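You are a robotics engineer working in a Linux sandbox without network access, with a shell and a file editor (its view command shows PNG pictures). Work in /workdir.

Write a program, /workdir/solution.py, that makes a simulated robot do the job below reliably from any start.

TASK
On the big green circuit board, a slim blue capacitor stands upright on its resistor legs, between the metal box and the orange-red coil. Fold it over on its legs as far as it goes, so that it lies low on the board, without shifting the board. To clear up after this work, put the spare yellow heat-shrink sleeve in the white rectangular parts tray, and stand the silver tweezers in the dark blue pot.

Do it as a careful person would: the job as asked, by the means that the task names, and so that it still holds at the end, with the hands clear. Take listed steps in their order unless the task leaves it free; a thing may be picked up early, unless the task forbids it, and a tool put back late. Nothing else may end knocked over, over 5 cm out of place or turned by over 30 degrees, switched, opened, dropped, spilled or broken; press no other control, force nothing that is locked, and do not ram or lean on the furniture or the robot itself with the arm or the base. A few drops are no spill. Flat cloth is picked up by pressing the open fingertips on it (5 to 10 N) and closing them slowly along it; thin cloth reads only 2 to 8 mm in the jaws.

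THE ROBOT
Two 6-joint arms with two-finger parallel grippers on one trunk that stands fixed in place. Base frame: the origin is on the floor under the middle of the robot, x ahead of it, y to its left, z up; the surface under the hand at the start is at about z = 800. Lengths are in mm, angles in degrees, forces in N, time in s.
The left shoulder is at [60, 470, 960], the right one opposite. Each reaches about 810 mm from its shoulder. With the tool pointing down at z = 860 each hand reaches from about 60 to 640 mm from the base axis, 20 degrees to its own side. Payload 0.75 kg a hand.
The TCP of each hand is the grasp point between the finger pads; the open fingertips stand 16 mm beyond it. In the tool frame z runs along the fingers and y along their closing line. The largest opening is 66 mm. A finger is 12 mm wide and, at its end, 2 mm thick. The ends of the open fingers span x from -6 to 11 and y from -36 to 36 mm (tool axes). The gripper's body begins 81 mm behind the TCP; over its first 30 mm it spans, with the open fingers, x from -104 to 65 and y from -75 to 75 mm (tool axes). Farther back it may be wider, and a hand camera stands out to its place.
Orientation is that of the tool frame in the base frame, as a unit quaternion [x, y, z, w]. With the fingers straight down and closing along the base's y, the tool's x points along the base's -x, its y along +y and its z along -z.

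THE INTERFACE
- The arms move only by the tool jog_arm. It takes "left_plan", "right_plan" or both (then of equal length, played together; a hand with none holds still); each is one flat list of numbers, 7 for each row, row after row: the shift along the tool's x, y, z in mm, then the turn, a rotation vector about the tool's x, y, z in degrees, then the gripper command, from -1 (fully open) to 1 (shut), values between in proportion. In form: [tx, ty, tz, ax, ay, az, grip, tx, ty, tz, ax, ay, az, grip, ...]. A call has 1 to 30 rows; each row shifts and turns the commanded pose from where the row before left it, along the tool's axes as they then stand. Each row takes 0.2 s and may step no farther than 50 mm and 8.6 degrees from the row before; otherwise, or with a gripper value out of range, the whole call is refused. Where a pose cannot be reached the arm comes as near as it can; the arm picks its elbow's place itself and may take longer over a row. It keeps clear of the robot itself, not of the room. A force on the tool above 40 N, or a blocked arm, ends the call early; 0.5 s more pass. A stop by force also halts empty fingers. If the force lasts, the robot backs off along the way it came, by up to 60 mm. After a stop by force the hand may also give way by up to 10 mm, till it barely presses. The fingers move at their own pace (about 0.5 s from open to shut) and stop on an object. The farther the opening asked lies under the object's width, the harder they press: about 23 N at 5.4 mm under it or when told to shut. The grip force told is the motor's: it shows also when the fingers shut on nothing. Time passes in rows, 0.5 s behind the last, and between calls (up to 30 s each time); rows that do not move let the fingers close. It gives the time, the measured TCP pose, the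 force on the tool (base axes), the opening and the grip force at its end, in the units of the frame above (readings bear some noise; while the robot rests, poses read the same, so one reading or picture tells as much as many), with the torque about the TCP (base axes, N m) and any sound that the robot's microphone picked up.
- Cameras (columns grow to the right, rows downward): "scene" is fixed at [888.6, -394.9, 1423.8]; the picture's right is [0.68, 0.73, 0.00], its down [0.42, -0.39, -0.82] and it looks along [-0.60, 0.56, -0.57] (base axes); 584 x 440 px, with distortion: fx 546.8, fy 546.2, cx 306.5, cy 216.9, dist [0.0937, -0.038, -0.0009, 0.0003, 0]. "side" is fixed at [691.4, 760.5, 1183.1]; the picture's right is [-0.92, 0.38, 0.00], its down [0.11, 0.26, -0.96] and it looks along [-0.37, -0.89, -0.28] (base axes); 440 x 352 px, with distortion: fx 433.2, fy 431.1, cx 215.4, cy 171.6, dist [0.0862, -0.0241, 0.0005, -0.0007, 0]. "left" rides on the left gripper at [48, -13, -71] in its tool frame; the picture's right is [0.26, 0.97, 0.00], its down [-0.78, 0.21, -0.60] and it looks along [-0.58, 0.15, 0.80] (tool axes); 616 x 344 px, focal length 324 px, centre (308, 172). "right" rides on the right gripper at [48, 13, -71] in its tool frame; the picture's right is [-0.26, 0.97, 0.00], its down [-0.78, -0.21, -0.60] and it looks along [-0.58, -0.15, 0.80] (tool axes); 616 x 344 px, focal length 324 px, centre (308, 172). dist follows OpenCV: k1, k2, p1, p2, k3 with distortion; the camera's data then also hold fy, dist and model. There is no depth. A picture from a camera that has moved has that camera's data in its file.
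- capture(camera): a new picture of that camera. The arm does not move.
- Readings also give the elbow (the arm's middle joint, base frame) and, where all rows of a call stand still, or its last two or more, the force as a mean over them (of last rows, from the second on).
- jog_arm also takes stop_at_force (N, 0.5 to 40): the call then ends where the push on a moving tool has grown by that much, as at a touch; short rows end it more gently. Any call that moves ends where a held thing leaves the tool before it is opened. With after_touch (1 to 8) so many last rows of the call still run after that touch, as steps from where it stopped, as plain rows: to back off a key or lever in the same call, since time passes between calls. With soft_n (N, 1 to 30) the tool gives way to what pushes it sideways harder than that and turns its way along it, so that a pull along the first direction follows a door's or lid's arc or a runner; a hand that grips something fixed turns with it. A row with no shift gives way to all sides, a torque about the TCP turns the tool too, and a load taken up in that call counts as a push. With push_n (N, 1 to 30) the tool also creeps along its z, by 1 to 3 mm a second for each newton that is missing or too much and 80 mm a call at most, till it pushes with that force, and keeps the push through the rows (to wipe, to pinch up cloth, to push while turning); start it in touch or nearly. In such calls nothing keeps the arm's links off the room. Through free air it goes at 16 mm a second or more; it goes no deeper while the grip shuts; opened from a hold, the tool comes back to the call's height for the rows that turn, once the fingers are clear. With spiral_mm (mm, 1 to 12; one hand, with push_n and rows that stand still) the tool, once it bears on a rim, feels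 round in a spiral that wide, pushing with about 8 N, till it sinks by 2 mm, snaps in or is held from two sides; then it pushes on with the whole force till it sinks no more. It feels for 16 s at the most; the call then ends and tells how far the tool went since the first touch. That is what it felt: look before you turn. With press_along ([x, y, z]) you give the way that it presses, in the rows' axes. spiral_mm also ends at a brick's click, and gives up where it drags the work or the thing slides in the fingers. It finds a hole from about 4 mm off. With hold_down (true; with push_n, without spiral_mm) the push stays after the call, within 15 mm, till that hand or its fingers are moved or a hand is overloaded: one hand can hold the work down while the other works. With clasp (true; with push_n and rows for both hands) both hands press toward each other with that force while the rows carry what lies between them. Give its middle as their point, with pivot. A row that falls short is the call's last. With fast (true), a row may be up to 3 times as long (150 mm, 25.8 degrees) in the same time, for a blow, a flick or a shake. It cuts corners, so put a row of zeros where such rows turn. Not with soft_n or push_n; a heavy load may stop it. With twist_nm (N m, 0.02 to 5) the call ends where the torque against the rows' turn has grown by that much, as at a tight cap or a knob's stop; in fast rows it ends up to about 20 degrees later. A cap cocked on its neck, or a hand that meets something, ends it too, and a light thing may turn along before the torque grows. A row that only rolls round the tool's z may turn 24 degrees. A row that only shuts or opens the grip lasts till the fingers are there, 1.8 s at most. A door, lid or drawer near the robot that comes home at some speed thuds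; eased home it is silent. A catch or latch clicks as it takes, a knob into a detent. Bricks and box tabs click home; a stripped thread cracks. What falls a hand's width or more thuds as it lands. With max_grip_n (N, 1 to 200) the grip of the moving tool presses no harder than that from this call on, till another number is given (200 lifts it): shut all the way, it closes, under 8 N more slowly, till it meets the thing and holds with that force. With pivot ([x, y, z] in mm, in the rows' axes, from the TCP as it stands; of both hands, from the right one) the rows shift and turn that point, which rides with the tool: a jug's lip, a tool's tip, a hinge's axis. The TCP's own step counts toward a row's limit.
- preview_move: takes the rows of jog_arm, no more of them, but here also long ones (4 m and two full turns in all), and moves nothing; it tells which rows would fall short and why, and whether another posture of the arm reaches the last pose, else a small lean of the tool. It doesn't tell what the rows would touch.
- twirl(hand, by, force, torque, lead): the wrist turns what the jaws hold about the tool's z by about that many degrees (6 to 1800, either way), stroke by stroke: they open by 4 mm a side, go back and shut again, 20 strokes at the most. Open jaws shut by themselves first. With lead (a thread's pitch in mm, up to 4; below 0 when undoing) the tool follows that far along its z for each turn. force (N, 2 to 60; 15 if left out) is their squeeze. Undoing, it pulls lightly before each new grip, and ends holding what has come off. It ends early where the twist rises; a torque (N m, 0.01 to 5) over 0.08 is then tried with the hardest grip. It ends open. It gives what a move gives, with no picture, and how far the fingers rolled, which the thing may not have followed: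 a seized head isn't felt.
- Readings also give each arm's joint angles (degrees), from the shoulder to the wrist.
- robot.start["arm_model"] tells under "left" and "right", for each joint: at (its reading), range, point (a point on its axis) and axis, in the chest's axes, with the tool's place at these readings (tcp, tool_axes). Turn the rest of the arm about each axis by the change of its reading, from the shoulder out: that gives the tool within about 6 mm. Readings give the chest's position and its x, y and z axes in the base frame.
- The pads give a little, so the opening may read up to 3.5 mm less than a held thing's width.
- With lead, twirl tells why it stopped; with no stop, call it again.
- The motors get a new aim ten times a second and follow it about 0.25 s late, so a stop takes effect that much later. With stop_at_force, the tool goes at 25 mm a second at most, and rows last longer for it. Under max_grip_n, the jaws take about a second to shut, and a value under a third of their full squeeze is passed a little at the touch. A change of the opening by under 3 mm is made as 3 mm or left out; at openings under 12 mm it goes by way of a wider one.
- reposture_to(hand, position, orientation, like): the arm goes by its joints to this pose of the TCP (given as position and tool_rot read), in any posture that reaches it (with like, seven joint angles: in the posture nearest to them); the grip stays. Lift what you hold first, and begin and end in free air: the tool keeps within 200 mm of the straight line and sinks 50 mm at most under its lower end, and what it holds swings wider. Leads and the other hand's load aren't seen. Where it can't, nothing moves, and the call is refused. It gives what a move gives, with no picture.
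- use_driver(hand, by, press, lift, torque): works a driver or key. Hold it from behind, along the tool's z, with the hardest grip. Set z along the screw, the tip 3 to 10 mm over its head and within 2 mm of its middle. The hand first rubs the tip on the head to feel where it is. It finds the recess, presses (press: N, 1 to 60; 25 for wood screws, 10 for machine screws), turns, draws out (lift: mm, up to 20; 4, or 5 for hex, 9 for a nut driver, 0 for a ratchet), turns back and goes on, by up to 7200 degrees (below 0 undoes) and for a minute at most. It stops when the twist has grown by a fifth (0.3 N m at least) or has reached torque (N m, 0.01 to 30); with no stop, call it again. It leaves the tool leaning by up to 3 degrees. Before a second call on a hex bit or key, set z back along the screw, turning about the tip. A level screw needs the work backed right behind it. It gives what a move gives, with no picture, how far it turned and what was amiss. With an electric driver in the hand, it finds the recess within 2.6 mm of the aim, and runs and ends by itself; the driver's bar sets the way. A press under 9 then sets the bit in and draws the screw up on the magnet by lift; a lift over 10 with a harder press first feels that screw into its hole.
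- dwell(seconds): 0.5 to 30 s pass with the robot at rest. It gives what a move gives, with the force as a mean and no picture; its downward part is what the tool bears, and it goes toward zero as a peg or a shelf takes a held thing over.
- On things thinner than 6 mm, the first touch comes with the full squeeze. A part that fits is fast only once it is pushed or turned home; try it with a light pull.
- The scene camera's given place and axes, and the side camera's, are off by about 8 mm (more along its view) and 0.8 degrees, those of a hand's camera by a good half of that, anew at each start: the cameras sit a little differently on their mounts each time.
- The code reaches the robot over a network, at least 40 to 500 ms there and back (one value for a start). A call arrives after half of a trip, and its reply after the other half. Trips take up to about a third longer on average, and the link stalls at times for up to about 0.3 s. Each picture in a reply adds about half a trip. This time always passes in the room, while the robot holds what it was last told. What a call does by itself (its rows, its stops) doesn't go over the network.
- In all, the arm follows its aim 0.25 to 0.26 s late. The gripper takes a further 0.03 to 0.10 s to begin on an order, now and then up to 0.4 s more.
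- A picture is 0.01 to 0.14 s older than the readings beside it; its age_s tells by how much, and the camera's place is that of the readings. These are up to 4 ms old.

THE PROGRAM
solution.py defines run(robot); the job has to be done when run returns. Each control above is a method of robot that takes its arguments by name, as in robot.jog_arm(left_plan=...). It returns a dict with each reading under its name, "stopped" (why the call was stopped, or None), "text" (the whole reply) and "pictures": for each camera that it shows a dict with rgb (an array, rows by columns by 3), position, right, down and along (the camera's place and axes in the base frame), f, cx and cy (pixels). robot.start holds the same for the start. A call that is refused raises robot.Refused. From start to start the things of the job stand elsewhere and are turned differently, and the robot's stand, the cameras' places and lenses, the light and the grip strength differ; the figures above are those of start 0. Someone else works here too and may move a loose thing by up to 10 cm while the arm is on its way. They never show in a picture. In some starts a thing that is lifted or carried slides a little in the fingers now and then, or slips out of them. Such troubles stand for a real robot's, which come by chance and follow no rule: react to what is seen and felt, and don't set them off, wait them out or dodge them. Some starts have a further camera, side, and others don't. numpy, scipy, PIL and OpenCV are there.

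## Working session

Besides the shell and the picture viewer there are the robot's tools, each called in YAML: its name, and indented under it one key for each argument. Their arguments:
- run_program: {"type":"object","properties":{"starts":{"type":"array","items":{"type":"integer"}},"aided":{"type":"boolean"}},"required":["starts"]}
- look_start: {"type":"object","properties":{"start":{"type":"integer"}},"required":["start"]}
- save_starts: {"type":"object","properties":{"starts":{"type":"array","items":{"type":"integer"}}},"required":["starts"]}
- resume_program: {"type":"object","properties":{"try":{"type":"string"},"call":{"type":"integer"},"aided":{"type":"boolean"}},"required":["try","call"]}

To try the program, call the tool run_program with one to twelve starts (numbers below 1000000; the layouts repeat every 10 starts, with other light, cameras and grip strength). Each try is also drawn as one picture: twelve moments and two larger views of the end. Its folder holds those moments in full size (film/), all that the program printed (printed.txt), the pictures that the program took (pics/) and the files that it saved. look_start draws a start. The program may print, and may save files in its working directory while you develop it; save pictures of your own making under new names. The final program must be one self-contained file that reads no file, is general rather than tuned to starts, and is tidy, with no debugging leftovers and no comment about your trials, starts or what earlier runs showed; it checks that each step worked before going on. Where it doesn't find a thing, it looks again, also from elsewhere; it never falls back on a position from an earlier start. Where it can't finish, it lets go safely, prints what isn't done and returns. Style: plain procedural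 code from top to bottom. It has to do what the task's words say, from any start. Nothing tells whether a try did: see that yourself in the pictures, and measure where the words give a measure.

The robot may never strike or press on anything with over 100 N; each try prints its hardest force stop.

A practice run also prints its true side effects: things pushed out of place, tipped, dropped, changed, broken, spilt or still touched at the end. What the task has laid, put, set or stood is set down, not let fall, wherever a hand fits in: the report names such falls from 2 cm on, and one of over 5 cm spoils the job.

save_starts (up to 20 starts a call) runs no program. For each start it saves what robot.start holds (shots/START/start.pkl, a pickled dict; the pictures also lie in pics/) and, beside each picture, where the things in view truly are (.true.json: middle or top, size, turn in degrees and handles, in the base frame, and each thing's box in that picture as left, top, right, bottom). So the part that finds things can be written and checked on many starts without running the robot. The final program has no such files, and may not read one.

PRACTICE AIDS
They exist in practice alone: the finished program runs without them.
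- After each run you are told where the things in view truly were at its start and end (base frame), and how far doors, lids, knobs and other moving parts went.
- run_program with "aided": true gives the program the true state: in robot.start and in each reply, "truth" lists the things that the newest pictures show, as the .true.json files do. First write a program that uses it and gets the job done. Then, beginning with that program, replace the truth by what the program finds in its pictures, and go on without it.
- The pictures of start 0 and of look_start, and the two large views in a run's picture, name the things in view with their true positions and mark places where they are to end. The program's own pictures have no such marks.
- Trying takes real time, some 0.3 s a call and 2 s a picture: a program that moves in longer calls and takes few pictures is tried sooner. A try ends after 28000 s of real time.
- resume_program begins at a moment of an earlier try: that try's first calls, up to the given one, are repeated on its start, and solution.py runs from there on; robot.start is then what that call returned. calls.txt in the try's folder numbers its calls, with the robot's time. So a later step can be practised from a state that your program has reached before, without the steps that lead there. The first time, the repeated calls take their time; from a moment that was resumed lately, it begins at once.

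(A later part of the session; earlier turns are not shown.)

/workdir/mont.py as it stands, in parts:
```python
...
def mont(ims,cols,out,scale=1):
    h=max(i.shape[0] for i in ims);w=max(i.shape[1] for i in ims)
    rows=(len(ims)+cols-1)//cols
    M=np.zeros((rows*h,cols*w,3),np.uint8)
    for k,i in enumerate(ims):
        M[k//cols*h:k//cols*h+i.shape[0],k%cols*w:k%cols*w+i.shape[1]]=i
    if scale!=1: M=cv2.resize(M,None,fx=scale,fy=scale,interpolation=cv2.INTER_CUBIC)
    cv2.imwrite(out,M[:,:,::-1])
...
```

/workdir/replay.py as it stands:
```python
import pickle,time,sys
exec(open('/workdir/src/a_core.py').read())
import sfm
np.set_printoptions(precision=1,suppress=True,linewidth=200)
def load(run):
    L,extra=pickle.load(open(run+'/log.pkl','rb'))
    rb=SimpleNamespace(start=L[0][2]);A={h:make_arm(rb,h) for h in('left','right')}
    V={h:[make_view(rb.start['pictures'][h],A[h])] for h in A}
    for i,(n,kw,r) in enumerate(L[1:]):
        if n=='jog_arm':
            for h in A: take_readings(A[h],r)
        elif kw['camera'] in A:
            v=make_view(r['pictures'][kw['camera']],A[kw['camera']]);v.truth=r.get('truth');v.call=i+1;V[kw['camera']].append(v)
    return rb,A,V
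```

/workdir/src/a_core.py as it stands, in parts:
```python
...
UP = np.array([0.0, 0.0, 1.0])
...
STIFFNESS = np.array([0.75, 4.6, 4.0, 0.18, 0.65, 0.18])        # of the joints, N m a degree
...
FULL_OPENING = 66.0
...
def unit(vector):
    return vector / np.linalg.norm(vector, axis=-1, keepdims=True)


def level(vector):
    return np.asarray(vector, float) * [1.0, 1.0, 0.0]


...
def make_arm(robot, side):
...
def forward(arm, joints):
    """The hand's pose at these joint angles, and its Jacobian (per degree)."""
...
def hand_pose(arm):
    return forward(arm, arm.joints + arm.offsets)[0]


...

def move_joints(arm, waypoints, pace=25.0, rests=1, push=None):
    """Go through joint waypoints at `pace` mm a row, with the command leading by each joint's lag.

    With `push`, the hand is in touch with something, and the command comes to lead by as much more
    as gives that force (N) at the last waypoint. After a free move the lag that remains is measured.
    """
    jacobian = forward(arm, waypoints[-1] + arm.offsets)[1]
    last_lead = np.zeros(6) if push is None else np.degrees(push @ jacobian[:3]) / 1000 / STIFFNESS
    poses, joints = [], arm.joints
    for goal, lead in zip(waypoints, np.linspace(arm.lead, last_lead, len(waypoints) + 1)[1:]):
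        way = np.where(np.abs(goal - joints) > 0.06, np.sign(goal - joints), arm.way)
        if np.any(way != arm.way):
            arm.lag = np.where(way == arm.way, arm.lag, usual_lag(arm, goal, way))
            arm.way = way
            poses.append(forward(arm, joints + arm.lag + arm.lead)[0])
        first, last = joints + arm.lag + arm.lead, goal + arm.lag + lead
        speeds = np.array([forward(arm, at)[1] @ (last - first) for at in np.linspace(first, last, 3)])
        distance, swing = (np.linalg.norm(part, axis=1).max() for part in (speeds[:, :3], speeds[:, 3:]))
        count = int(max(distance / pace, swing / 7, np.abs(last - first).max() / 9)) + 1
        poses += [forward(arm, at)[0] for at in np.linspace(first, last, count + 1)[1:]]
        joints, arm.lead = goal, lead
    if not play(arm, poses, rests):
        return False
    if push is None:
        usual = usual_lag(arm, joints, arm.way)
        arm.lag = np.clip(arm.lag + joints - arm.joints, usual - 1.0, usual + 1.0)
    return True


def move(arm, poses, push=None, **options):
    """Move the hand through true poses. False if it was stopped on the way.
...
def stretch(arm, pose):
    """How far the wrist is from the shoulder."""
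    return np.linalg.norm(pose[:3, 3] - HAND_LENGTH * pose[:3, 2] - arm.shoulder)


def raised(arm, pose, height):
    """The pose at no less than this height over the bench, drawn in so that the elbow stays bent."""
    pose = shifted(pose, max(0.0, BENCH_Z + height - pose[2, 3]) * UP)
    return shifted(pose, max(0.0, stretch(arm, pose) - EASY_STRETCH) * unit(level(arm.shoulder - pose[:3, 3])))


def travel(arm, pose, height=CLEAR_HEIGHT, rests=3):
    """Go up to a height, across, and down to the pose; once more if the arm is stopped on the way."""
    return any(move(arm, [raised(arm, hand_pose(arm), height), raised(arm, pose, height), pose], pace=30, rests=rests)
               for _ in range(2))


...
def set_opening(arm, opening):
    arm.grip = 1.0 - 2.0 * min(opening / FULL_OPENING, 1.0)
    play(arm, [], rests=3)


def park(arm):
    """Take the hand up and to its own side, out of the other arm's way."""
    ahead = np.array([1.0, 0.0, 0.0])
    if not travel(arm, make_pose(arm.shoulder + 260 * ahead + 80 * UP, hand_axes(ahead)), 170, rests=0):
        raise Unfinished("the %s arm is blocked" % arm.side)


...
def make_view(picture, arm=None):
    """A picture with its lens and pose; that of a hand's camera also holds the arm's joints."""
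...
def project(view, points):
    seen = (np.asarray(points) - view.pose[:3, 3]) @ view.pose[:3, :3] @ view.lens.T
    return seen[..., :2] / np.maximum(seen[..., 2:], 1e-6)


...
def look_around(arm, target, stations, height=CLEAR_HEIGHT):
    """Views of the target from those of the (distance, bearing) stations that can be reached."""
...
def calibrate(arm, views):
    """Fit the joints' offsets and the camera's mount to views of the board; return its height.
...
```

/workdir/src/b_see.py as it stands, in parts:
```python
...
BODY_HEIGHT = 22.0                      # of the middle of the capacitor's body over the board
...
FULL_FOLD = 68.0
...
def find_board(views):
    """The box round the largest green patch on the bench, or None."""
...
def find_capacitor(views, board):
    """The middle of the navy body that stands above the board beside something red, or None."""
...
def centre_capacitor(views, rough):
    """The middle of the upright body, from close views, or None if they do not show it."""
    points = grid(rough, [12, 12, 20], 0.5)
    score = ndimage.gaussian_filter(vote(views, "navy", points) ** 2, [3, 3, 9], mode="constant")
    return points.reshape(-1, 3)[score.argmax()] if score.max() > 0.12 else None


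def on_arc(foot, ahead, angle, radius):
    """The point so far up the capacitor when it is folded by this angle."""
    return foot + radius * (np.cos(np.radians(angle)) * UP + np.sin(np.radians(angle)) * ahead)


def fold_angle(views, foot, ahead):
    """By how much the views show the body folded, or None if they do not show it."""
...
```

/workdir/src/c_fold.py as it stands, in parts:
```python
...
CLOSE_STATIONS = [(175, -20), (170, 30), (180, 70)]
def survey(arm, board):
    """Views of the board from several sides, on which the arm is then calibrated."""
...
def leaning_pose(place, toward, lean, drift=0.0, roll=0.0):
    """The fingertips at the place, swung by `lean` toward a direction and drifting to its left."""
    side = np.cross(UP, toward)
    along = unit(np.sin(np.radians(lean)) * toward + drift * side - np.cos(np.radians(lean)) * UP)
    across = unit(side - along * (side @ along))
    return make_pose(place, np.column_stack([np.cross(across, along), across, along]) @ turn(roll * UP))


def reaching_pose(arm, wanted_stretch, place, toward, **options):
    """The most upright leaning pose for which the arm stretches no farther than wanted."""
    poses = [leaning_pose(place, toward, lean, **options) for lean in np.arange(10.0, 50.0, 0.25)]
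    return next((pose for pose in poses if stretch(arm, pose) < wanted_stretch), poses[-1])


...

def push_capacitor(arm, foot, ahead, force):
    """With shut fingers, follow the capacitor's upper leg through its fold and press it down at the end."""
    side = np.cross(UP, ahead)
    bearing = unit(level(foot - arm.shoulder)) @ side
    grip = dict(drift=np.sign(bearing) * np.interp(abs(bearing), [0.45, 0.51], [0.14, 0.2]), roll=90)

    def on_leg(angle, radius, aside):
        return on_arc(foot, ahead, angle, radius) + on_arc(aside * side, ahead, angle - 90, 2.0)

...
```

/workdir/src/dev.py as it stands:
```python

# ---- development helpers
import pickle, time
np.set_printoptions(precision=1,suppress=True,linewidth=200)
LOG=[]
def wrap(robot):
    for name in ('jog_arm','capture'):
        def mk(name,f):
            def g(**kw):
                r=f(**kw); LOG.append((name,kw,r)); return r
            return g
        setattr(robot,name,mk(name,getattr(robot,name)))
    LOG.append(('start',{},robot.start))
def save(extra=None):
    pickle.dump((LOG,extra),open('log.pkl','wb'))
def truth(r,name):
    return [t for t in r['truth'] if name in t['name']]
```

View /workdir/start0/pics/000_scene.png

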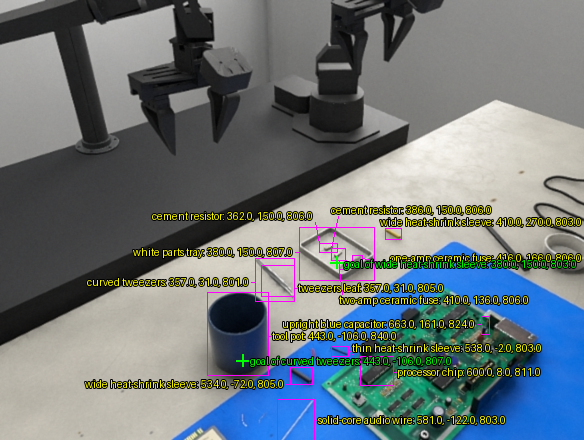

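```bash
cd /workdir && for r in 010_start1 010_start4 011_start1 014_start0 014_start7 015_start0 015_start7; do echo == $r; cat runs/$r/printed.txt | cut -c1-260 | head -32; done
```

```text
== 010_start1
capacitor score 0.15956316431359086 0.027063768570757204
[671.1 170.5 827.5] 0.32241640334631977 804.6630152743916
ahead [100.    1.4  -0. ]
spot [597.2  -5.5 805.5] [-59.5 -71.5   0. ] lean 47.0
over [593.6  -5.8 812.6] err [-3.6 -0.2  7.1] q [54.  60.2 20.7] F [4.8, 3.1, 4.6] None (-0.0, [663.0, 157.0, 806.0]) [600.0, 8.0, 811.0]
5 [598.7  -2.9 808.7] err [1.5 2.7 3.2] q [55.3 58.9 19.4] F [-13.9, -10.0, 8.6] None (-0.0, [663.0, 157.0, 806.0]) [600.0, 8.0, 811.0]
15 [600.1  -0.8 808.9] err [2.9 4.7 3.4] q [55.5 59.2 17.8] F [-3.0, -3.7, 12.7] None (-0.0, [663.0, 157.0, 806.0]) [600.0, 8.0, 811.0]
25 [602.4   2.5 809.2] err [5.2 8.1 3.7] q [56.  58.9 16.3] F [-0.2, 1.9, 16.5] None (0.0, [663.0, 157.0, 806.0]) [600.0, 8.0, 811.0]
35 [603.1   6.  809.2] err [ 6.  11.5  3.7] q [56.5 58.5 15.3] F [-16.9, -10.7, 18.6] None (-0.0, [663.0, 157.0, 806.0]) [600.0, 8.0, 811.0]
p0 [658.7 176.1 838.9] err [-2.   3.2 -5.3] q [50.  56.1 45.1] F [-5.5, 2.6, 5.1] None (-0.0, [664.0, 157.0, 806.0]) [600.0, 8.0, 811.0]
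(10, 40, 0) [673.7 171.3 844.9] err [-2.3 -1.8 -0.3] q [50.5 56.  40.2] F [-16.0, 8.5, 5.4] None (4.0, [664.0, 157.0, 806.0]) [600.0, 8.0, 811.0]
(30, 38, 2) [687.7 169.1 840.7] err [-0.6 -4.1  1.3] q [51.7 56.9 33.8] F [-1.3, -1.6, 7.0] None (24.8, [664.0, 157.0, 806.0]) [600.0, 8.0, 811.0]
(68, 35, 8) [706.1 168.9 825.3] err [ 3.4 -4.6  4.9] q [54.8 57.5 25.4] F [2.9, -3.3, 10.4] None (60.3, [664.0, 157.0, 806.0]) [600.0, 8.0, 811.0]
(68, 33, 18) [707.8 167.8 825.3] err [ 7.  -5.6  5.6] q [54.9 58.1 23.8] F [4.8, -6.1, 14.2] None (61.4, [665.0, 157.0, 806.0]) [601.0, 8.0, 811.0]
up [701.3 172.9 872.2] err None q [50.7 54.  35.3] F [-3.5, 0.9, -8.6] None (61.5, [665.0, 157.0, 806.0]) [601.0, 8.0, 811.0]
up [598.3  -6.6 862.1] err None q [49.8 58.9 25.1] F [-0.9, -0.3, -8.5] None (61.5, [665.0, 157.0, 806.0]) [601.0, 8.0, 811.0]
== 010_start4
capacitor score 0.27228505058861974 0.04475356105694443
[662.2 205.4 820.5] 0.2245996858632926 805.5523497787367
ahead [100.   -2.4   0. ]
spot [577.5  17.5 805.5] [ -73. -115.    0.] lean 47.0
over [584.1  20.6 830.5] err [ 6.6  3.1 25. ] q [54.  57.9 20.5] F [2.3, 2.3, 4.9] None (-0.0, [663.0, 207.0, 806.0]) [600.0, 58.0, 811.0]
5 [579.9  20.  810.6] err [2.4 2.5 5.1] q [55.3 59.4 18. ] F [6.3, 4.2, 7.4] None (-0.0, [663.0, 207.0, 806.0]) [600.0, 58.0, 811.0]
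15 [581.5  22.1 810.4] err [4.  4.6 4.9] q [55.6 59.5 16.5] F [-2.1, -3.3, 12.0] None (-0.0, [663.0, 207.0, 806.0]) [600.0, 58.0, 811.0]
25 [585.6  27.8 810.5] err [ 8.1 10.3  5. ] q [56.8 57.7 15.6] F [-13.2, -11.7, 10.5] None (-0.0, [663.0, 207.0, 806.0]) [600.0, 58.0, 811.0]
35 [588.8  27.1 810.6] err [11.3  9.6  5.1] q [57.  57.8 14.5] F [-10.3, -9.1, 16.1] None (-0.0, [663.0, 207.0, 806.0]) [600.0, 58.0, 811.0]
p0 [651.9 208.  835.8] err [-0.  -0.1 -1.4] q [48.3 57.9 45.3] F [2.5, -1.8, 5.2] None (-0.0, [663.0, 207.0, 806.0]) [600.0, 58.0, 811.0]
(10, 40, 0) [665.9 206.  842.3] err [-1.3 -1.8  4. ] q [47.7 59.4 39.4] F [-1.9, 0.2, 3.8] None (16.8, [664.0, 207.0, 806.0]) [600.0, 58.0, 811.0]
(30, 38, 2) [682.2 203.9 841.5] err [ 2.8 -3.5  9.1] q [49.  58.8 34.6] F [-1.9, 0.3, 7.8] None (31.1, [664.0, 207.0, 806.0]) [600.0, 58.0, 811.0]
(68, 35, 8) [698.  201.5 820.1] err [ 4.1 -5.6  6.6] q [51.9 59.8 25.8] F [4.0, -3.6, 6.8] None (61.6, [664.0, 207.0, 806.0]) [600.0, 58.0, 811.0]
(68, 33, 18) [698.6 200.6 817.3] err [ 6.5 -6.5  4.6] q [52.  60.6 24.1] F [1.9, -2.2, 9.9] None (64.0, [664.0, 207.0, 806.0]) [600.0, 58.0, 811.0]
up [693.4 206.8 874.8] err None q [47.2 57.  35.3] F [0.9, -0.8, -9.1] None (64.0, [664.0, 207.0, 806.0]) [600.0, 58.0, 811.0]
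up [580.   18.2 854.6] err None q [51.5 56.9 26. ] F [3.4, 1.7, -9.1] None (64.0, [664.0, 207.0, 806.0]) [600.0, 58.0, 811.0]
== 011_start1
capacitor score 0.16897053477212445 0.04364380825998472
[670.9 170.2 827.5] 0.34933850857453336 804.4266346714613
ahead [100.    1.7  -0. ]
spot [595.5  -5.  805.5] [-58. -70.   0.] lean 37.5
over [592.8  -5.4 814.2] err [-2.7 -0.4  8.7] q [59.3 44.  41.2] F [2.9, 2.0, 5.4] None (-0.0, [663.0, 157.0, 806.0]) [600.0, 8.0, 811.0]
10 [596.   -2.4 806.3] err [0.5 2.6 0.8] q [60.2 44.4 38.3] F [-16.8, -15.1, 11.2] None (0.0, [664.0, 158.0, 806.0]) [600.0, 9.0, 811.0]
30 [601.7   5.2 806.4] err [ 6.2 10.2  0.9] q [61.4 43.2 35.9] F [-12.9, -9.4, 16.8] None (-0.0, [665.0, 159.0, 806.0]) [601.0, 9.0, 811.0]
p0 [661.5 173.1 848.4] err [1.3 0.6 2.2] q [56.6 39.  61.5] F [-3.3, 1.3, 4.0] None (0.0, [665.0, 159.0, 806.0]) [602.0, 10.0, 811.0]
(30, 40, 2, 2) [688.9 173.  839. ] err [-0.3  0.  -2.1] q [58.3 40.2 51.9] F [-5.6, -0.1, 7.9] None (25.0, [666.0, 159.0, 806.0]) [602.0, 10.0, 811.0]
(68, 37, 8, 2) [706.9 173.2 822. ] err [ 2.4 -0.1  0.8] q [60.3 41.9 43.3] F [-14.3, 6.3, 9.6] None (63.8, [666.0, 159.0, 806.0]) [602.0, 10.0, 811.0]
(68, 35, 18, 2) [708.6 172.4 819.7] err [ 6.  -0.8 -0.8] q [60.4 42.4 41.8] F [-16.2, 7.1, 11.2] None (68.0, [666.0, 159.0, 806.0]) [602.0, 10.0, 811.0]
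up [703.4 173.  845.7] err None q [58.8 39.6 48.2] F [-1.7, 1.3, -7.5] None (68.0, [666.0, 159.0, 806.0]) [603.0, 10.0, 811.0]
36 -7 lean 38 before [699.8 157.4 840.7] stop [700.  156.2 815.7] [3.5, -1.4, 6.7]
36 -3 lean 37 before [696.2 163.2 826.5] stop [698.8 160.8 818.7] [-1.0, 0.2, 12.8]
36 1 lean 37 before [696.6 168.4 826.1] stop [699.8 163.3 818.6] [14.6, -8.7, 10.9]
36 5 lean 36 before [697.2 167.9 825.3] stop [699.  164.7 821.2] [-3.9, -1.7, 7.2]
54 -7 lean 49 before [695.1 156.7 828.1] stop [701.2 157.5 822.1] [-9.8, 5.0, 11.3]
54 -3 lean 48 before [696.5 163.3 829.7] stop [701.  161.8 821.6] [-6.0, 3.5, 11.0]
54 1 lean 48 before [697.6 166.8 829.4] stop [700.3 163.2 821.6] [4.4, -2.3, 10.1]
54 5 lean 48 before [697.4 170.6 831.5] stop [698.5 163.4 821.8] [6.2, -5.6, 11.1]
end [706.3 176.7 849. ] err None q [53.5 53.7 33.1] F [-3.8, 1.3, -7.9] None (68.0, [669.0, 158.0, 806.0]) [604.0, 9.0, 811.0]
up [596.   -5.9 859.7] err None q [56.1 41.7 45.8] F [-0.7, -1.2, -8.1] None (68.0, [669.0, 158.0, 806.0]) [604.0, 9.0, 811.0]
== 014_start0
pot [ 448. -113.  880.] 0.9232586
[662.5 173.  829. ] ahead [100.    1.3  -0. ] 5 5 3
angle 0.0
spot [592.3  -4.  805.5] [-58. -73.   0.] 93.23625904121208 5.303740277648146
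hold err [-0.8  0.1  4.6] lean 41 q [57.1 51.6 29.8] F 29  (0.0, [663.0, 157.0, 806.0])
p0 err [-3.   0.3 -2.8] lean 23 q [54.2 44.1 57.4] F 7  (-0.0, [663.0, 157.0, 806.0])
15 err [-4.2  1.3 -8.8] lean 28 q [55.8 43.8 51.8] F 12  (10.0, [663.0, 157.0, 806.0])
35 err [-3.8  0.9 -8.8] lean 31 q [57.  44.1 47.3] F 9  (36.0, [663.0, 157.0, 806.0])
55 err [-2.9  0.4 -8.2] lean 34 q [58.2 44.7 42.9] F 27  (61.4, [663.0, 157.0, 806.0])
68.0 err [-1.5 -2.5 -3.3] lean 36 q [59.  44.4 40.8] F 14  (68.0, [666.0, 155.0, 806.0])
press err [-3.6 -2.  -2. ] lean 39 q [56.1 51.2 34.2] F 32  (68.0, [666.0, 155.0, 806.0])
up err [-12.6   5.3  81.7] lean 37 q [48.6 48.6 45.4] F 30  (68.0, [666.0, 155.0, 806.0])
angle 63.0 [np.float64(63.0), np.float64(51.0), np.float64(58.0)]
sleeve [408.  278.  803.5] 0.7278274
op 6.5 13.6
tw [360.  39. 802.] [ 1.  -0.1  0. ] 0.9270716
costs 11.225311506550145 11.833397246811433
pot [448. -98. 880.] 0.85621303
tw [359.  39. 802.] [ 1.  -0.1  0. ] 0.9306842
op 7.6
== 014_start7
pot [ 347. -245.  880.] 0.9595019
[654.1  91.4 827.5] ahead [99.9 -3.3  0. ] 5 5 3
angle -1.0
spot [600.5   8.5 805.5] [-41.5 -23.5   0. ] 47.69171835864168 71.74198398819954
hold err [ 2.2 -0.4  3.8] lean 46 q [58.7 51.7 23.2] F 25  (0.0, [663.0, 107.0, 806.0])
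p0 err [-1.6  0.4 -6.3] lean 27 q [63.8 27.5 62.8] F 22  (0.0, [663.0, 107.0, 806.0])
15 err [-2.3 -1.4 -4. ] lean 33 q [64.6 27.8 56.5] F 8  (9.1, [664.0, 107.0, 806.0])
35 err [-2.1 -2.8 -5. ] lean 37 q [64.8 30.6 49.5] F 6  (26.9, [667.0, 107.0, 806.0])
55 err [-1.4 -2.1  0.3] lean 40 q [65.  32.6 44.4] F 15  (42.9, [669.0, 106.0, 806.0])
Traceback (most recent call last):
  File "solution.py", line 961, in run
    try: go(robot)
         ~~^^^^^^^
  File "solution.py", line 982, in go
    push_capacitor(left,foot,ahead,28)
    ~~~~~~~~~~~~~~^^^^^^^^^^^^^^^^^^^^
  File "solution.py", line 745, in push_capacitor
    move(arm, poses, pace=4, rests=1, free=False)
    ~~~~^^^^^^^^^^^^^^^^^^^^^^^^^^^^^^^^^^^^^^^^^
  File "solution.py", line 213, in move
    raise Unfinished("the %s hand cannot reach %s" % (arm.side, np.round(pose[:3, 3])))
<run_path>.Unfinished: the left hand cannot reach [688.  94. 814.]
== 015_start0
[662.7 173.3 828.5] ahead [100.    1.3  -0. ] 5 5 3
spot [581.7  -6.  805.5] [-68.5 -76.    0. ] 6.625839839275173 741.783540915232
above err [ 1.2  0.3 10.5] lean 33 q [59.7 41.9 44.1] F 7  (-0.0, [663.0, 157.0])
touch err [0.3 0.4 4.2] lean 34 q [59.9 42.9 42.9] F 18  (0.0, [663.0, 157.0])
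hold err [-5.  -5.4  4.3] lean 32 q [59.  43.8 44.8] F 2 stopped in row 11 (right hand): the force on the tool passed its limit at 40 N (the readings are from after the stop); the commanded pose is now the measured one (0.0, [663.0, 157.0])
p0 err [ 2.2 -0.9  2.8] lean 25 q [53.9 44.1 55.4] F 27  (0.0, [663.0, 157.0])
12 r42 err [  6.3  13.4 -12.9] lean 29 q [55.5 45.5 49.1] F 27  (7.9, [665.0, 157.0])
30 r32 err [10.8  9.6 -0.5] lean 32 q [56.8 44.2 46.1] F 20  (8.4, [667.0, 157.0])
50 r32 err [10.   9.7  6.5] lean 35 q [57.  44.8 43. ] F 15  (9.4, [670.0, 155.0])
68.0 r32 err [ 9.7  8.4 14.5] lean 37 q [57.4 44.9 40.8] F 35  (11.2, [672.0, 153.0])
press err [10.7  8.2 14.4] lean 36 q [58.1 43.3 42.1] F 31  (11.4, [673.0, 153.0])
press err [10.9  7.8 14.5] lean 36 q [58.7 41.9 43.4] F 20  (11.4, [673.0, 153.0])
up err [-16.8   1.9  76.8] lean 34 q [49.3 47.3 48.7] F 31  (1.3, [676.0, 150.0])
angle None [11.0, -99.0, 69.0]
== 015_start7
[655.1  90.4 827. ] ahead [99.9 -3.3  0. ] 5 5 3
spot [572.5 -43.4 805.5] [-67.  -77.5   0. ] 4.353440373934717 644.6557445584136
above err [-0.7 -1.4  5.2] lean 24 q [58.2 42.9 55.2] F 11  (-0.0, [663.0, 107.0])
touch err [ 0.5 -1.1  1.6] lean 24 q [58.5 43.1 54.4] F 20  (0.0, [663.0, 107.0])
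hold err [-2.2 -3.5  1.5] lean 23 q [58.1 43.8 54.9] F 23  (-0.0, [663.0, 107.0])
p0 err [-0.5  0.9 -4. ] lean 29 q [62.  31.1 58.9] F 4  (-0.0, [660.0, 104.0])
12 r40 err [13.3 17.5  0.4] lean 35 q [62.5 32.2 52.3] F 14  (-0.0, [660.0, 104.0])
30 r40 err [10.4 14.7 -0.2] lean 38 q [63.6 32.2 48.6] F 8  (-0.0, [660.0, 104.0])
50 r40 err [ 6.4 11.2  1. ] lean 41 q [64.3 33.6 43.9] F 11  (-0.0, [660.0, 104.0])
68.0 r40 err [ 7.  10.8 11.1] lean 44 q [64.5 34.8 39.9] F 25  (3.4, [660.0, 103.0])
press err [ 6.9 10.9 11.2] lean 44 q [64.4 35.  39.8] F 11  (3.4, [660.0, 103.0])
press err [ 6.  11.7 11.3] lean 43 q [64.1 35.1 40.1] F 13  (3.4, [660.0, 103.0])
up err [-38.1  14.8  77.1] lean 39 q [49.6 49.  44.5] F 9  (3.1, [660.0, 103.0])
angle -5.0 [-7.0, 3.0, -99.0]
```

```bash
cd /workdir && ls runs/014_start0 runs/014_start0/film; python stiff.py runs/015_start7 | cut -c1-200 | tail -32
```

```text
runs/014_start0:
calls.txt
film
film.png
log.pkl
pics
printed.txt
solution.py

runs/014_start0/film:
00_0s.png
01_23s.png
02_38s.png
03_62s.png
04_79s.png
05_105s.png
06_126s.png
07_153s.png
08_172s.png
09_201s.png
10_242s.png
11_286s.png
runs/015_start7 left k0=2.69(-3.0,4.3) r0.52 k1=0.72(-4.1,10.1) r2.85 k2=6.28(5.2,-10.4) r2.66 k3=0.14(-0.3,0.8) r0.18 k4=-0.04(1.1,-1.6) r2.76 k5=-0.01(0.0,-0.0) r0.05
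runs/015_start7 right k0=0.45(-1.1,1.8) r0.30 k1=3.17(1.7,0.3) r3.65 k2=6.89(6.6,-11.6) r3.32 k3=0.04(-0.3,0.5) r0.13 k4=2.79(2.3,-3.0) r2.90 k5=0.07(-0.1,0.2) r0.05
28 right [573.9 -45.7 831.2] e [ 0.   0.5  0.4 -0.1 -0.3 -0.2] tau [0.5 3.5 2.7 0.2 0.9 0.1] F [4.4 2.6 5.2]
29 right [574.6 -48.1 811.1] e [-0.1  0.1  0.4 -0.2 -0.4 -0.2] tau [-0.1  3.4  3.4  0.   1.7  0. ] F [7.6 6.5 3.7]
31 right [575.8 -47.8 807.5] e [ 0.   0.4  0.8 -0.2 -0.6 -0.4] tau [ 0.3  8.7  7.4  0.   3.3 -0.1] F [13.1 10.2 10.7]
33 right [575.1 -48.4 807.6] e [-0.1  2.3  1.3 -0.3  1.5  0.2] tau [-0.  15.7 14.4 -0.   7.3 -0.1] F [26.3 21.7 17.1]
34 right [573.1 -50.2 807.4] e [-0.1  3.5  2.2 -0.2  1.9 -0.2] tau [-0.1 15.2 11.  -0.1  4.6 -0.1] F [ 9.2  7.7 19.4]
38 left [633.7 112.1 870.9] e [ 0.1  0.1 -0.1 -0.1 -0.2 -0.1] tau [0.1 2.4 1.4 0.2 0.2 0. ] F [ 1.1 -0.6  3.9]
39 left [643.  109.8 858.9] e [-0.1  0.   0.3 -0.2 -0.6  0. ] tau [ 0.1 -0.  -1.4  0.  -1.8 -0. ] F [-8.3  5.2  1.5]
40 left [646.7 106.6 852.5] e [-0.1 -0.1  1.1 -0.7 -1.   0.1] tau [-0.4  2.9  1.6 -0.1  0.2 -0.1] F [-0.1 -0.8  4.7]
41 left [652.3 108.6 843.4] e [-0.1 -0.2  0.7 -0.5 -0.8  0.1] tau [-0.1  2.2  1.1  0.1 -0.   0. ] F [-0.6  0.1  3.7]
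43 left [681.1 123.3 844.9] e [-0.1 -0.1  0.6 -0.9 -0.5  0.3] tau [-1.1  4.2  3.9 -0.1  2.3 -0.1] F [10.2 -7.8  4.6]
45 left [689.8 118.8 840.7] e [ 0.1 -0.1  1.2 -0.8 -1.   0.6] tau [ 0.3  3.8  2.8  0.3  1.1 -0. ] F [ 5.2 -2.5  5. ]
47 left [696.4 113.3 833.8] e [ 0.2  0.5  0.9 -0.8 -0.9  0.7] tau [ 0.6  5.8  4.3  0.5  1.7 -0. ] F [ 7.6 -3.5  7.2]
49 left [703.5 111.3 833.8] e [ 0.7  1.6  0.8 -0.4 -0.9  0.8] tau [ 3.2  8.   2.2  0.6 -1.6 -0. ] F [-14.4  13.6  14.6]
51 left [703.4 111.4 833.8] e [-0.3  1.1  1.3  0.1  0.6  0.4] tau [-0.7  7.2  5.3  0.6  2.6  0.1] F [ 5.7 -3.9  8. ]
53 left [702.4 112.4 833.6] e [-0.5  1.7  1.6  0.1  0.8  0.6] tau [-0.6  8.9  5.   0.6  1.6  0.1] F [-3.9  1.6 12. ]
55 left [702.3 111.5 833.9] e [ 0.1 -0.2  0.7 -0.6 -0.7  0.3] tau [-0.4  5.6  5.5  0.4  3.1 -0.1] F [ 15.9 -10.    5.2]
61 right [571.5 -51.6 807.5] e [-0.   0.2  0.4 -0.4 -1.1  0.2] tau [-0.7 -1.  -5.4 -0.3 -5.1 -0.1] F [-22.2 -16.7   4.8]
62 right [561.4 -56.9 856. ] e [ 0.1  0.4 -0.2 -0.5  0.2  0.4] tau [0.2 3.7 3.3 0.2 1.5 0.1] F [5.4 4.  5. ]
65 left [618.6 145.7 837.7] e [ 0.1  0.3  0.5 -0.3 -0.6 -0.1] tau [ 0.1  3.9  3.5  0.1  1.4 -0. ] F [ 6.  -3.4  5.5]
67 left [611.2 101.5 835.8] e [ 0.1  0.1  0.8 -0.5 -0.7  0. ] tau [-0.2  4.   3.9  0.2  1.7  0. ] F [ 7.4 -5.3  5.1]
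69 left [616.7  71.5 857.3] e [ 0.2  0.2  0.9 -0.9 -0.7  0.4] tau [-0.2  4.   3.2  0.   1.1 -0. ] F [ 4.  -3.4  5.8]
```

```bash
cd /workdir && grep -l "push_n" e*.py; cat mont.py; python - <<'E'
import pickle,cv2,numpy as np
exec(open('replay.py').read());exec(open('src/b_see.py').read())
rb,A,V=load('runs/014_start0')
vs=V['left']
print([v.call if hasattr(v,'call') else 0 for v in vs])
ims=[]
for v in vs[5:11]:
    t=[x for x in v.truth if 'capac' in x['name']]
    if not t: continue
    b=t[0]['box'];cx,cy=(b[0]+b[2])//2,(b[1]+b[3])//2
    im=cv2.getRectSubPix(v.rgb,(130,130),(float(cx),float(cy)));ims.append(cv2.resize(im,None,fx=3.4,fy=3.4,interpolation=cv2.INTER_CUBIC))
from mont import mont
mont(ims,3,'v/a.png')
E
```

```text
import pickle,sys,cv2,numpy as np
def mont(ims,cols,out,scale=1):
    h=max(i.shape[0] for i in ims);w=max(i.shape[1] for i in ims)
    rows=(len(ims)+cols-1)//cols
    M=np.zeros((rows*h,cols*w,3),np.uint8)
    for k,i in enumerate(ims):
        M[k//cols*h:k//cols*h+i.shape[0],k%cols*w:k%cols*w+i.shape[1]]=i
    if scale!=1: M=cv2.resize(M,None,fx=scale,fy=scale,interpolation=cv2.INTER_CUBIC)
    cv2.imwrite(out,M[:,:,::-1])
if __name__=='__main__':
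    D=[pickle.load(open(f'shots/{s}/start.pkl','rb')) for s in range(20)]
    for c in ['scene','left','right']:
        mont([d['pictures'][c]['rgb'] for d in D[:10]],3,f'v/{c}.png')
[0, 17, 19, 21, 23, 25, 27, 29, 34, 65, 67, 69, 74, 76, 93, 95, 97, 99, 115, 117]Traceback (most recent call last):
  File "<stdin>", line 10, in <module>
KeyError: 'box'
```

View /workdir/v/a.png

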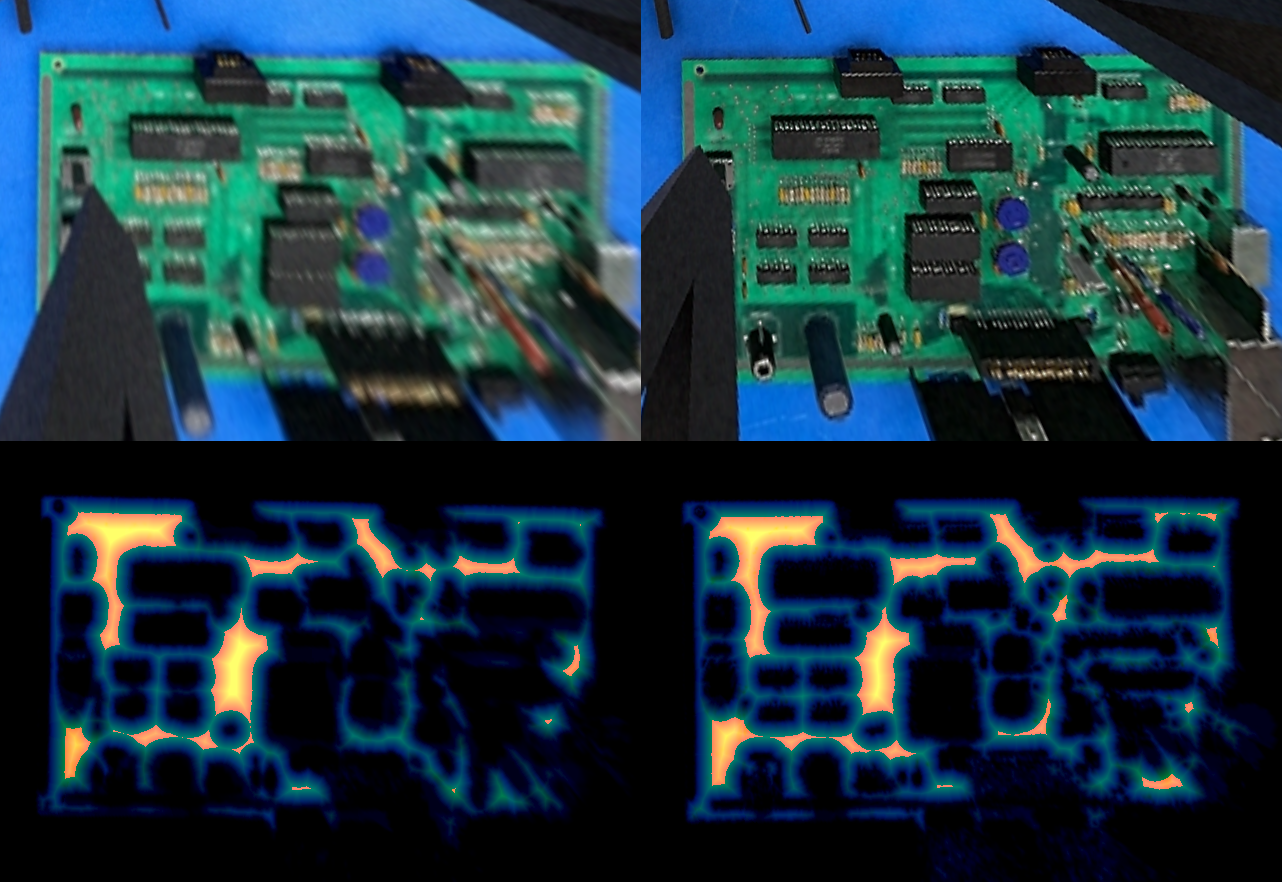

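```bash
cd /workdir && python - <<'E'
import pickle,cv2,numpy as np
exec(open('replay.py').read());exec(open('src/b_see.py').read())
rb,A,V=load('runs/014_start0')
vs=V['left'];a=A['left']
calibrate(a,vs[:8])
for v in vs: v.pose=forward(a,v.joints+a.offsets)[0]@a.mount
ims=[]
c=np.array([662.5,173,829.])
for v in vs[5:8]+vs[9:12]:
    p=project(v,c+[8,0,0])
    im=cv2.getRectSubPix(v.rgb,(120,120),(float(p[0]),float(p[1])));im=cv2.resize(im,None,fx=3.6,fy=3.6,interpolation=cv2.INTER_CUBIC)
    for r in (0,15,22,29,36,43):
        q=(project(v,c+[0,0,r-22])-p+59.5)*3.6+1.3
        cv2.circle(im,(int(q[0])-14,int(q[1])),2,(255,255,0),-1)
    ims.append(im)
from mont import mont
mont(ims,3,'v/a.png')
E
```

```text
(no output)
```

View /workdir/v/a.png

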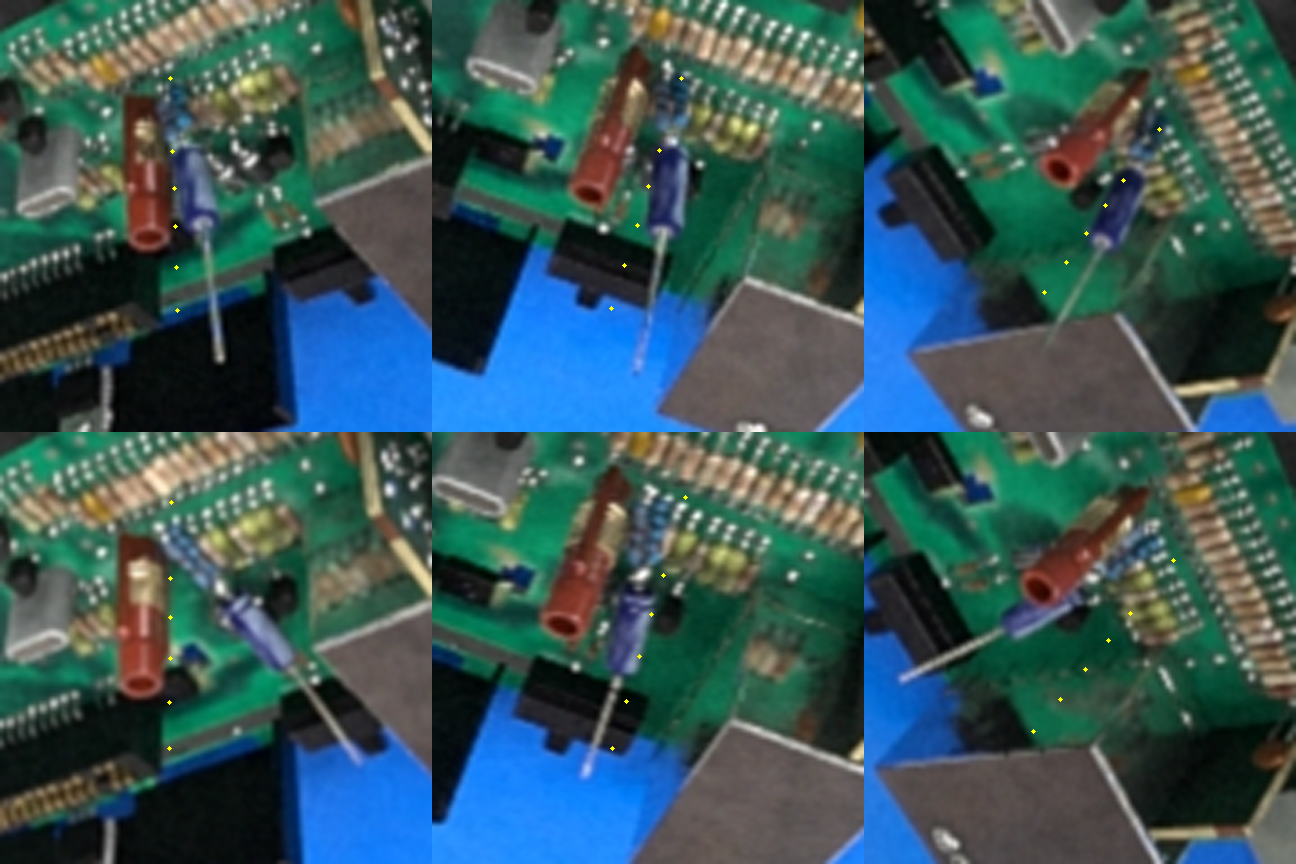

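```bash
cd /workdir && python - <<'E'
import re
s=open('src/a_core.py').read()
old=s[s.index('def move_joints'):s.index('        way = np.where(np.abs(goal - joints)')]
new='''def move_joints(arm, waypoints, pace=25.0, rests=1, push=None):
    """Go through joint waypoints at `pace` mm a row, with the command leading by each joint's lag.

    With `push`, a force (N) for all waypoints or one for each, the hand is in touch with something and
    the command leads by as much more as gives that force. After a free move the lag is measured anew.
    """
    poses, joints = [], arm.joints
    for goal, force in zip(waypoints, np.broadcast_to(0.0 if push is None else push, (len(waypoints), 3))):
        lead = np.degrees(force @ forward(arm, goal + arm.offsets)[1][:3]) / 1000 / STIFFNESS
'''
s=s.replace(old,new)
open('src/a_core.py','w').write(s)
s=open('src/c_fold.py').read()
s=s[:s.index('def push_capacitor')]+'''def on_lead(arm, foot, ahead, angle, radius, aside=0.0):
    """The pose of the shut hand on the capacitor's free lead, when that is folded by this angle.

    The fingers' flat faces the arm at first. The hand leans away from the metal box, and more as the
    fold goes on, so that shoulder and elbow each keep moving one way.
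    """
    side = np.cross(UP, ahead)
    bearing = unit(level(foot - arm.shoulder)) @ side
    drift = np.sign(bearing) * np.interp(abs(bearing), [0.45, 0.51], [0.14, 0.2])
    last = leaning_pose(on_arc(foot, ahead, FULL_FOLD, 36), ahead, 38, drift)
    wanted = np.clip(stretch(arm, last), 576, 591) + 3.0 * (1 - angle / FULL_FOLD)
    aside += np.interp(angle, [0, FULL_FOLD], [1.5, 0.5])
    place = on_arc(foot, ahead, angle, radius) + on_arc(aside * side, ahead, angle - 90, 2.0)
    return reaching_pose(arm, wanted, place, ahead, drift=drift, roll=90 - np.interp(angle, [0, 55], [35 * bearing, 0]))


def reach_behind(arm, foot, ahead, angle):
    """Bring the shut fingers behind the lead, which is folded by this angle."""
    poses = [on_lead(arm, foot, ahead, angle - back, radius) for back, radius in ((24, 75), (20, 58), (16, 49), (10, 44))]
    travel(arm, raised(arm, poses[0], 100), 100, rests=0)
    set_opening(arm, 0.0)
    move(arm, poses[:2], pace=12, rests=2)
    move(arm, poses[2:3], pace=5, rests=2)
    move(arm, poses[3:], pace=4, rests=3)
    return poses[3]


def fold_over(arm, foot, ahead, angle, force):
    """Follow the lead through the rest of its fold in one go, and press it down at the end."""
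    out = unit(level(foot - arm.shoulder))
    angles = np.arange(FULL_FOLD, angle - 7, -9.0)[::-1]
    poses = [on_lead(arm, foot, ahead, at, np.interp(at, [0, FULL_FOLD], [42, 38])) for at in angles]
    pushes = [on_arc(0.0, out, at + 115, np.interp(at - angle, [0, 15], [0, 3])) for at in angles]
    return move(arm, poses + poses[-1:], pace=11, rests=1, push=pushes + [-force * UP])
'''
open('src/c_fold.py','w').write(s)
E
cat > e13.py <<'E'
def tell(arm,tag,goal):
    robot=arm.robot
    r=robot.capture(camera='side' if 'side' in robot.start['pictures'] else 'scene')
    c=truth(r,'capac')
    if not c: c=truth(robot.capture(camera='scene'),'capac')
    note(arm,tag,goal,c and (c[0]['now'],c[0]['pivot'][:2]))
def note(arm,tag,goal,more=''):
    h=hand_pose(arm)
    print(tag,'err',h[:3,3]-goal[:3,3],'lean',round(np.degrees(np.arccos(-h[2,2]))),'q',arm.joints[[1,2,4]],'F',round(np.linalg.norm(arm.reply[arm.side+'_contact_force'])),arm.reply['stopped'] or '',more)
def run(robot):
    wrap(robot)
    try: go(robot)
    finally: save()
def go(robot):
    left,right=make_arm(robot,'left'),make_arm(robot,'right')
    V0=[make_view(p,{'left':left,'right':right}.get(k)) for k,p in robot.start['pictures'].items()]
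    board=find_board(V0)
    park(right)
    V=survey(left,board)
    board=find_board(V);c=find_capacitor(V,board)
    W=look_around(left,c,CLOSE_STATIONS,70)
    calibrate(left,V+W);c=centre_capacitor(W,c);board=find_board(V+W)
    side=board.along*np.sign(board.along@(c-board.place));ahead=np.cross(side,UP);print(c,'ahead',ahead*100,len(V),len(W))
    foot=c-BODY_HEIGHT*UP
    p=reach_behind(left,foot,ahead,0);tell(left,'p0',p);robot.capture(camera='left');robot.capture(camera='scene')
    fold_over(left,foot,ahead,0,11);end=on_lead(left,foot,ahead,68,38);note(left,'end',end)
    move(left,[end,on_lead(left,foot,ahead,45,46),on_lead(left,foot,ahead,20,70)],pace=14,rests=0);tell(left,'up',end)
    set_opening(left,FULL_OPENING)
    W=look_around(left,on_arc(foot,ahead,50,BODY_HEIGHT),CLOSE_STATIONS,70)
    print('angle',fold_angle(W,foot,ahead),[float(fold_angle([w],foot,ahead) or -99) for w in W])
    park(left)
E
cat src/a_core.py src/b_see.py src/c_fold.py src/d_tidy.py src/dev.py e13.py > solution.py; python -c "import ast;ast.parse(open('solution.py').read())"
```

```text
(no output)
```

run_program:
  starts: [7,0]
  aided: true

```text
start 7: the program ran to its end; ended at 98 s after 35 calls; force stops 0; side effects: none; picture: runs/016_start7/film.png
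truly, at the start (base frame, mm): upright blue capacitor middle [663.0, 111.0, 824.0], turned to -0.0 degrees (shut 0.0, open 68.0); wide heat-shrink sleeve middle [410.0, 220.0, 803.0], turned -90.0 degrees; white parts tray top [380.0, 100.0, 803.0], turned -90.0 degrees; curved tweezers middle [299.0, 35.0, 801.0], turned 91.0 degrees; tool pot middle [348.0, -247.0, 840.0], turned 53.0 degrees; cement resistor middle [362.0, 100.0, 806.0], turned -96.0 degrees; cement resistor middle [386.0, 100.0, 806.0], turned -82.0 degrees; white parts tray middle [380.0, 100.0, 807.0], turned -90.0 degrees; one-amp ceramic fuse middle [416.0, 116.0, 806.0], turned -90.0 degrees; two-amp ceramic fuse middle [410.0, 86.0, 806.0], turned -70.0 degrees; tweezers leaf middle [299.0, 35.0, 805.0], turned to 5.0 degrees (shut 5.0, open 0.0); video chip middle [609.0, 122.0, 811.0], turned -90.0 degrees; wide heat-shrink sleeve middle [534.0, -122.0, 805.0], turned -80.0 degrees; flux brush middle [559.0, 345.0, 807.0], turned -28.0 degrees; thin heat-shrink sleeve middle [538.0, -52.0, 803.0], turned -70.0 degrees; phase trimmer wheel middle [636.0, 50.0, 810.0], turned to -0.0 degrees (shut -130.0, open 130.0)
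truly, at the end (base frame, mm): upright blue capacitor middle [690.0, 109.0, 818.0], turned to 49.1 degrees (shut 0.0, open 68.0); wide heat-shrink sleeve middle [410.0, 220.0, 803.0], turned -90.0 degrees; white parts tray top [380.0, 100.0, 803.0], turned -90.0 degrees; curved tweezers middle [299.0, 35.0, 801.0], turned 91.0 degrees; tool pot middle [348.0, -247.0, 840.0], turned 53.0 degrees; iron cord middle [599.0, -450.0, 806.0]; test cartridge middle [546.0, -290.0, 809.0], turned -90.0 degrees; flux brush middle [559.0, 345.0, 807.0], turned -28.0 degrees; block battery middle [593.0, -616.0, 808.0], turned 105.0 degrees; wand cable middle [648.0, 539.0, 807.0]; solvent dish middle [650.0, 385.0, 815.0], turned -90.0 degrees; red test lead middle [546.0, -738.0, 806.0]; soldering iron middle [722.0, -470.0, 840.0], turned -90.0 degrees; block battery middle [668.0, -585.0, 808.0], turned 80.0 degrees; video upgrade board middle [618.0, -250.0, 804.0], turned -90.0 degrees
truly, parts that move: upright blue capacitor turns from 0 (shut) to 68 (open) degrees: -0 at the start, -0 to 49.1 on the way, 49.1 at the end; tweezers leaf turns from 5 (shut) to 0 (open) degrees: 5 at the start, 5 to 5 on the way, 5 at the end; phase trimmer wheel turns from -130 (shut) to 130 (open) degrees: -0 at the start, -0 to -0 on the way, -0 at the end; hue trimmer wheel turns from -130 (shut) to 130 (open) degrees: -0 at the start, -0 to -0 on the way, -0 at the end; reset button slides from 0 (shut) to 2 (open) mm: -0 at the start, -0 to -0 on the way, -0 at the end; channel switch slides from 0 (shut) to 5 (open) mm: 0 at the start, 0 to 0 on the way, 0 at the end; fume fan switch slides from 0 (shut) to 12 (open) mm: 0 at the start, 0 to 0 on the way, 0 at the end
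[655.3  90.6 828. ] ahead [100.   -2.9   0. ] 5 3
p0 err [ 0.3 -2.3 -1.6] lean 30 q [61.5 32.1 57.6] F 35  (-0.0, [663.0, 107.0])
end err [1.8 0.5 4.2] lean 44 q [64.6 35.9 38.7] F 22  
up err [-12.   -0.9  52.5] lean 41 q [60.4 33.5 48.2] F 20  (49.1, [676.0, 106.0])
angle None [-99.0, 29.0, -99.0]

start 0: the program ran to its end; ended at 79 s after 34 calls; force stops 0; side effects: none; picture: runs/016_start0/film.png
truly, at the start (base frame, mm): upright blue capacitor middle [663.0, 161.0, 824.0], turned to -0.0 degrees (shut 0.0, open 68.0); wide heat-shrink sleeve middle [410.0, 270.0, 803.0], turned -90.0 degrees; white parts tray top [380.0, 150.0, 803.0], turned -90.0 degrees; curved tweezers middle [357.0, 31.0, 801.0], turned 173.0 degrees; tool pot middle [443.0, -106.0, 840.0], turned 17.0 degrees; tweezers leaf middle [357.0, 31.0, 805.0], turned to 5.0 degrees (shut 5.0, open 0.0); cement resistor middle [362.0, 150.0, 806.0], turned -96.0 degrees; cement resistor middle [386.0, 150.0, 806.0], turned -82.0 degrees; one-amp ceramic fuse middle [416.0, 166.0, 806.0], turned -90.0 degrees; white parts tray middle [380.0, 150.0, 807.0], turned -90.0 degrees; two-amp ceramic fuse middle [410.0, 136.0, 806.0], turned -70.0 degrees; fine heat-shrink sleeve middle [510.0, -2.0, 803.0], turned -15.0 degrees; wide heat-shrink sleeve middle [534.0, -72.0, 805.0], turned -80.0 degrees; thin heat-shrink sleeve middle [538.0, -2.0, 803.0], turned -70.0 degrees; solid-core audio wire middle [581.0, -122.0, 803.0], turned -90.0 degrees; processor chip middle [600.0, 8.0, 811.0], turned -90.0 degrees
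truly, at the end (base frame, mm): upright blue capacitor middle [683.0, 161.0, 814.0], turned to 65.5 degrees (shut 0.0, open 68.0); wide heat-shrink sleeve middle [410.0, 270.0, 803.0], turned -90.0 degrees; white parts tray top [380.0, 150.0, 803.0], turned -90.0 degrees; curved tweezers middle [357.0, 31.0, 801.0], turned 173.0 degrees; tool pot middle [443.0, -106.0, 840.0], turned 17.0 degrees; flux brush middle [559.0, 395.0, 807.0], turned -28.0 degrees; block battery middle [593.0, -565.0, 808.0], turned 105.0 degrees; iron cord middle [599.0, -400.0, 806.0]; red test lead middle [547.0, -688.0, 806.0]; one-amp ceramic fuse middle [416.0, 166.0, 806.0], turned -90.0 degrees; cement resistor middle [362.0, 150.0, 806.0], turned -96.0 degrees; cement resistor middle [386.0, 150.0, 806.0], turned -82.0 degrees; white parts tray middle [380.0, 150.0, 807.0], turned -90.0 degrees; solvent dish middle [650.0, 435.0, 815.0], turned -90.0 degrees; test cartridge middle [546.0, -240.0, 809.0], turned -90.0 degrees; black test lead middle [579.0, -700.0, 809.0]
truly, parts that move: upright blue capacitor turns from 0 (shut) to 68 (open) degrees: -0 at the start, -0 to 65.5 on the way, 65.5 at the end; tweezers leaf turns from 5 (shut) to 0 (open) degrees: 5 at the start, 5 to 5 on the way, 5 at the end; phase trimmer wheel turns from -130 (shut) to 130 (open) degrees: -0 at the start, -0 to -0 on the way, -0 at the end; hue trimmer wheel turns from -130 (shut) to 130 (open) degrees: -0 at the start, -0 to -0 on the way, -0 at the end; channel switch slides from 0 (shut) to 5 (open) mm: 0 at the start, 0 to 0 on the way, 0 at the end; fume fan switch slides from 0 (shut) to 12 (open) mm: 0 at the start, 0 to 0 on the way, 0 at the end; reset button slides from 0 (shut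) to 2 (open) mm: -0 at the start, -0 to -0 on the way, -0 at the end
[662.5 173.  828. ] ahead [100.  -0.   0.] 5 3
p0 err [-1.   0.3 -0.8] lean 25 q [53.6 45.2 55.2] F 8  (-0.0, [663.0, 157.0])
end err [-3.6 -1.8 -1.1] lean 37 q [57.7 47.  38.5] F 17  
up err [-11.9  -0.8  52.9] lean 35 q [52.9 45.1 46.5] F 11  (65.5, [666.0, 157.0])
angle 60.0 [56.0, 41.0, -99.0]
```

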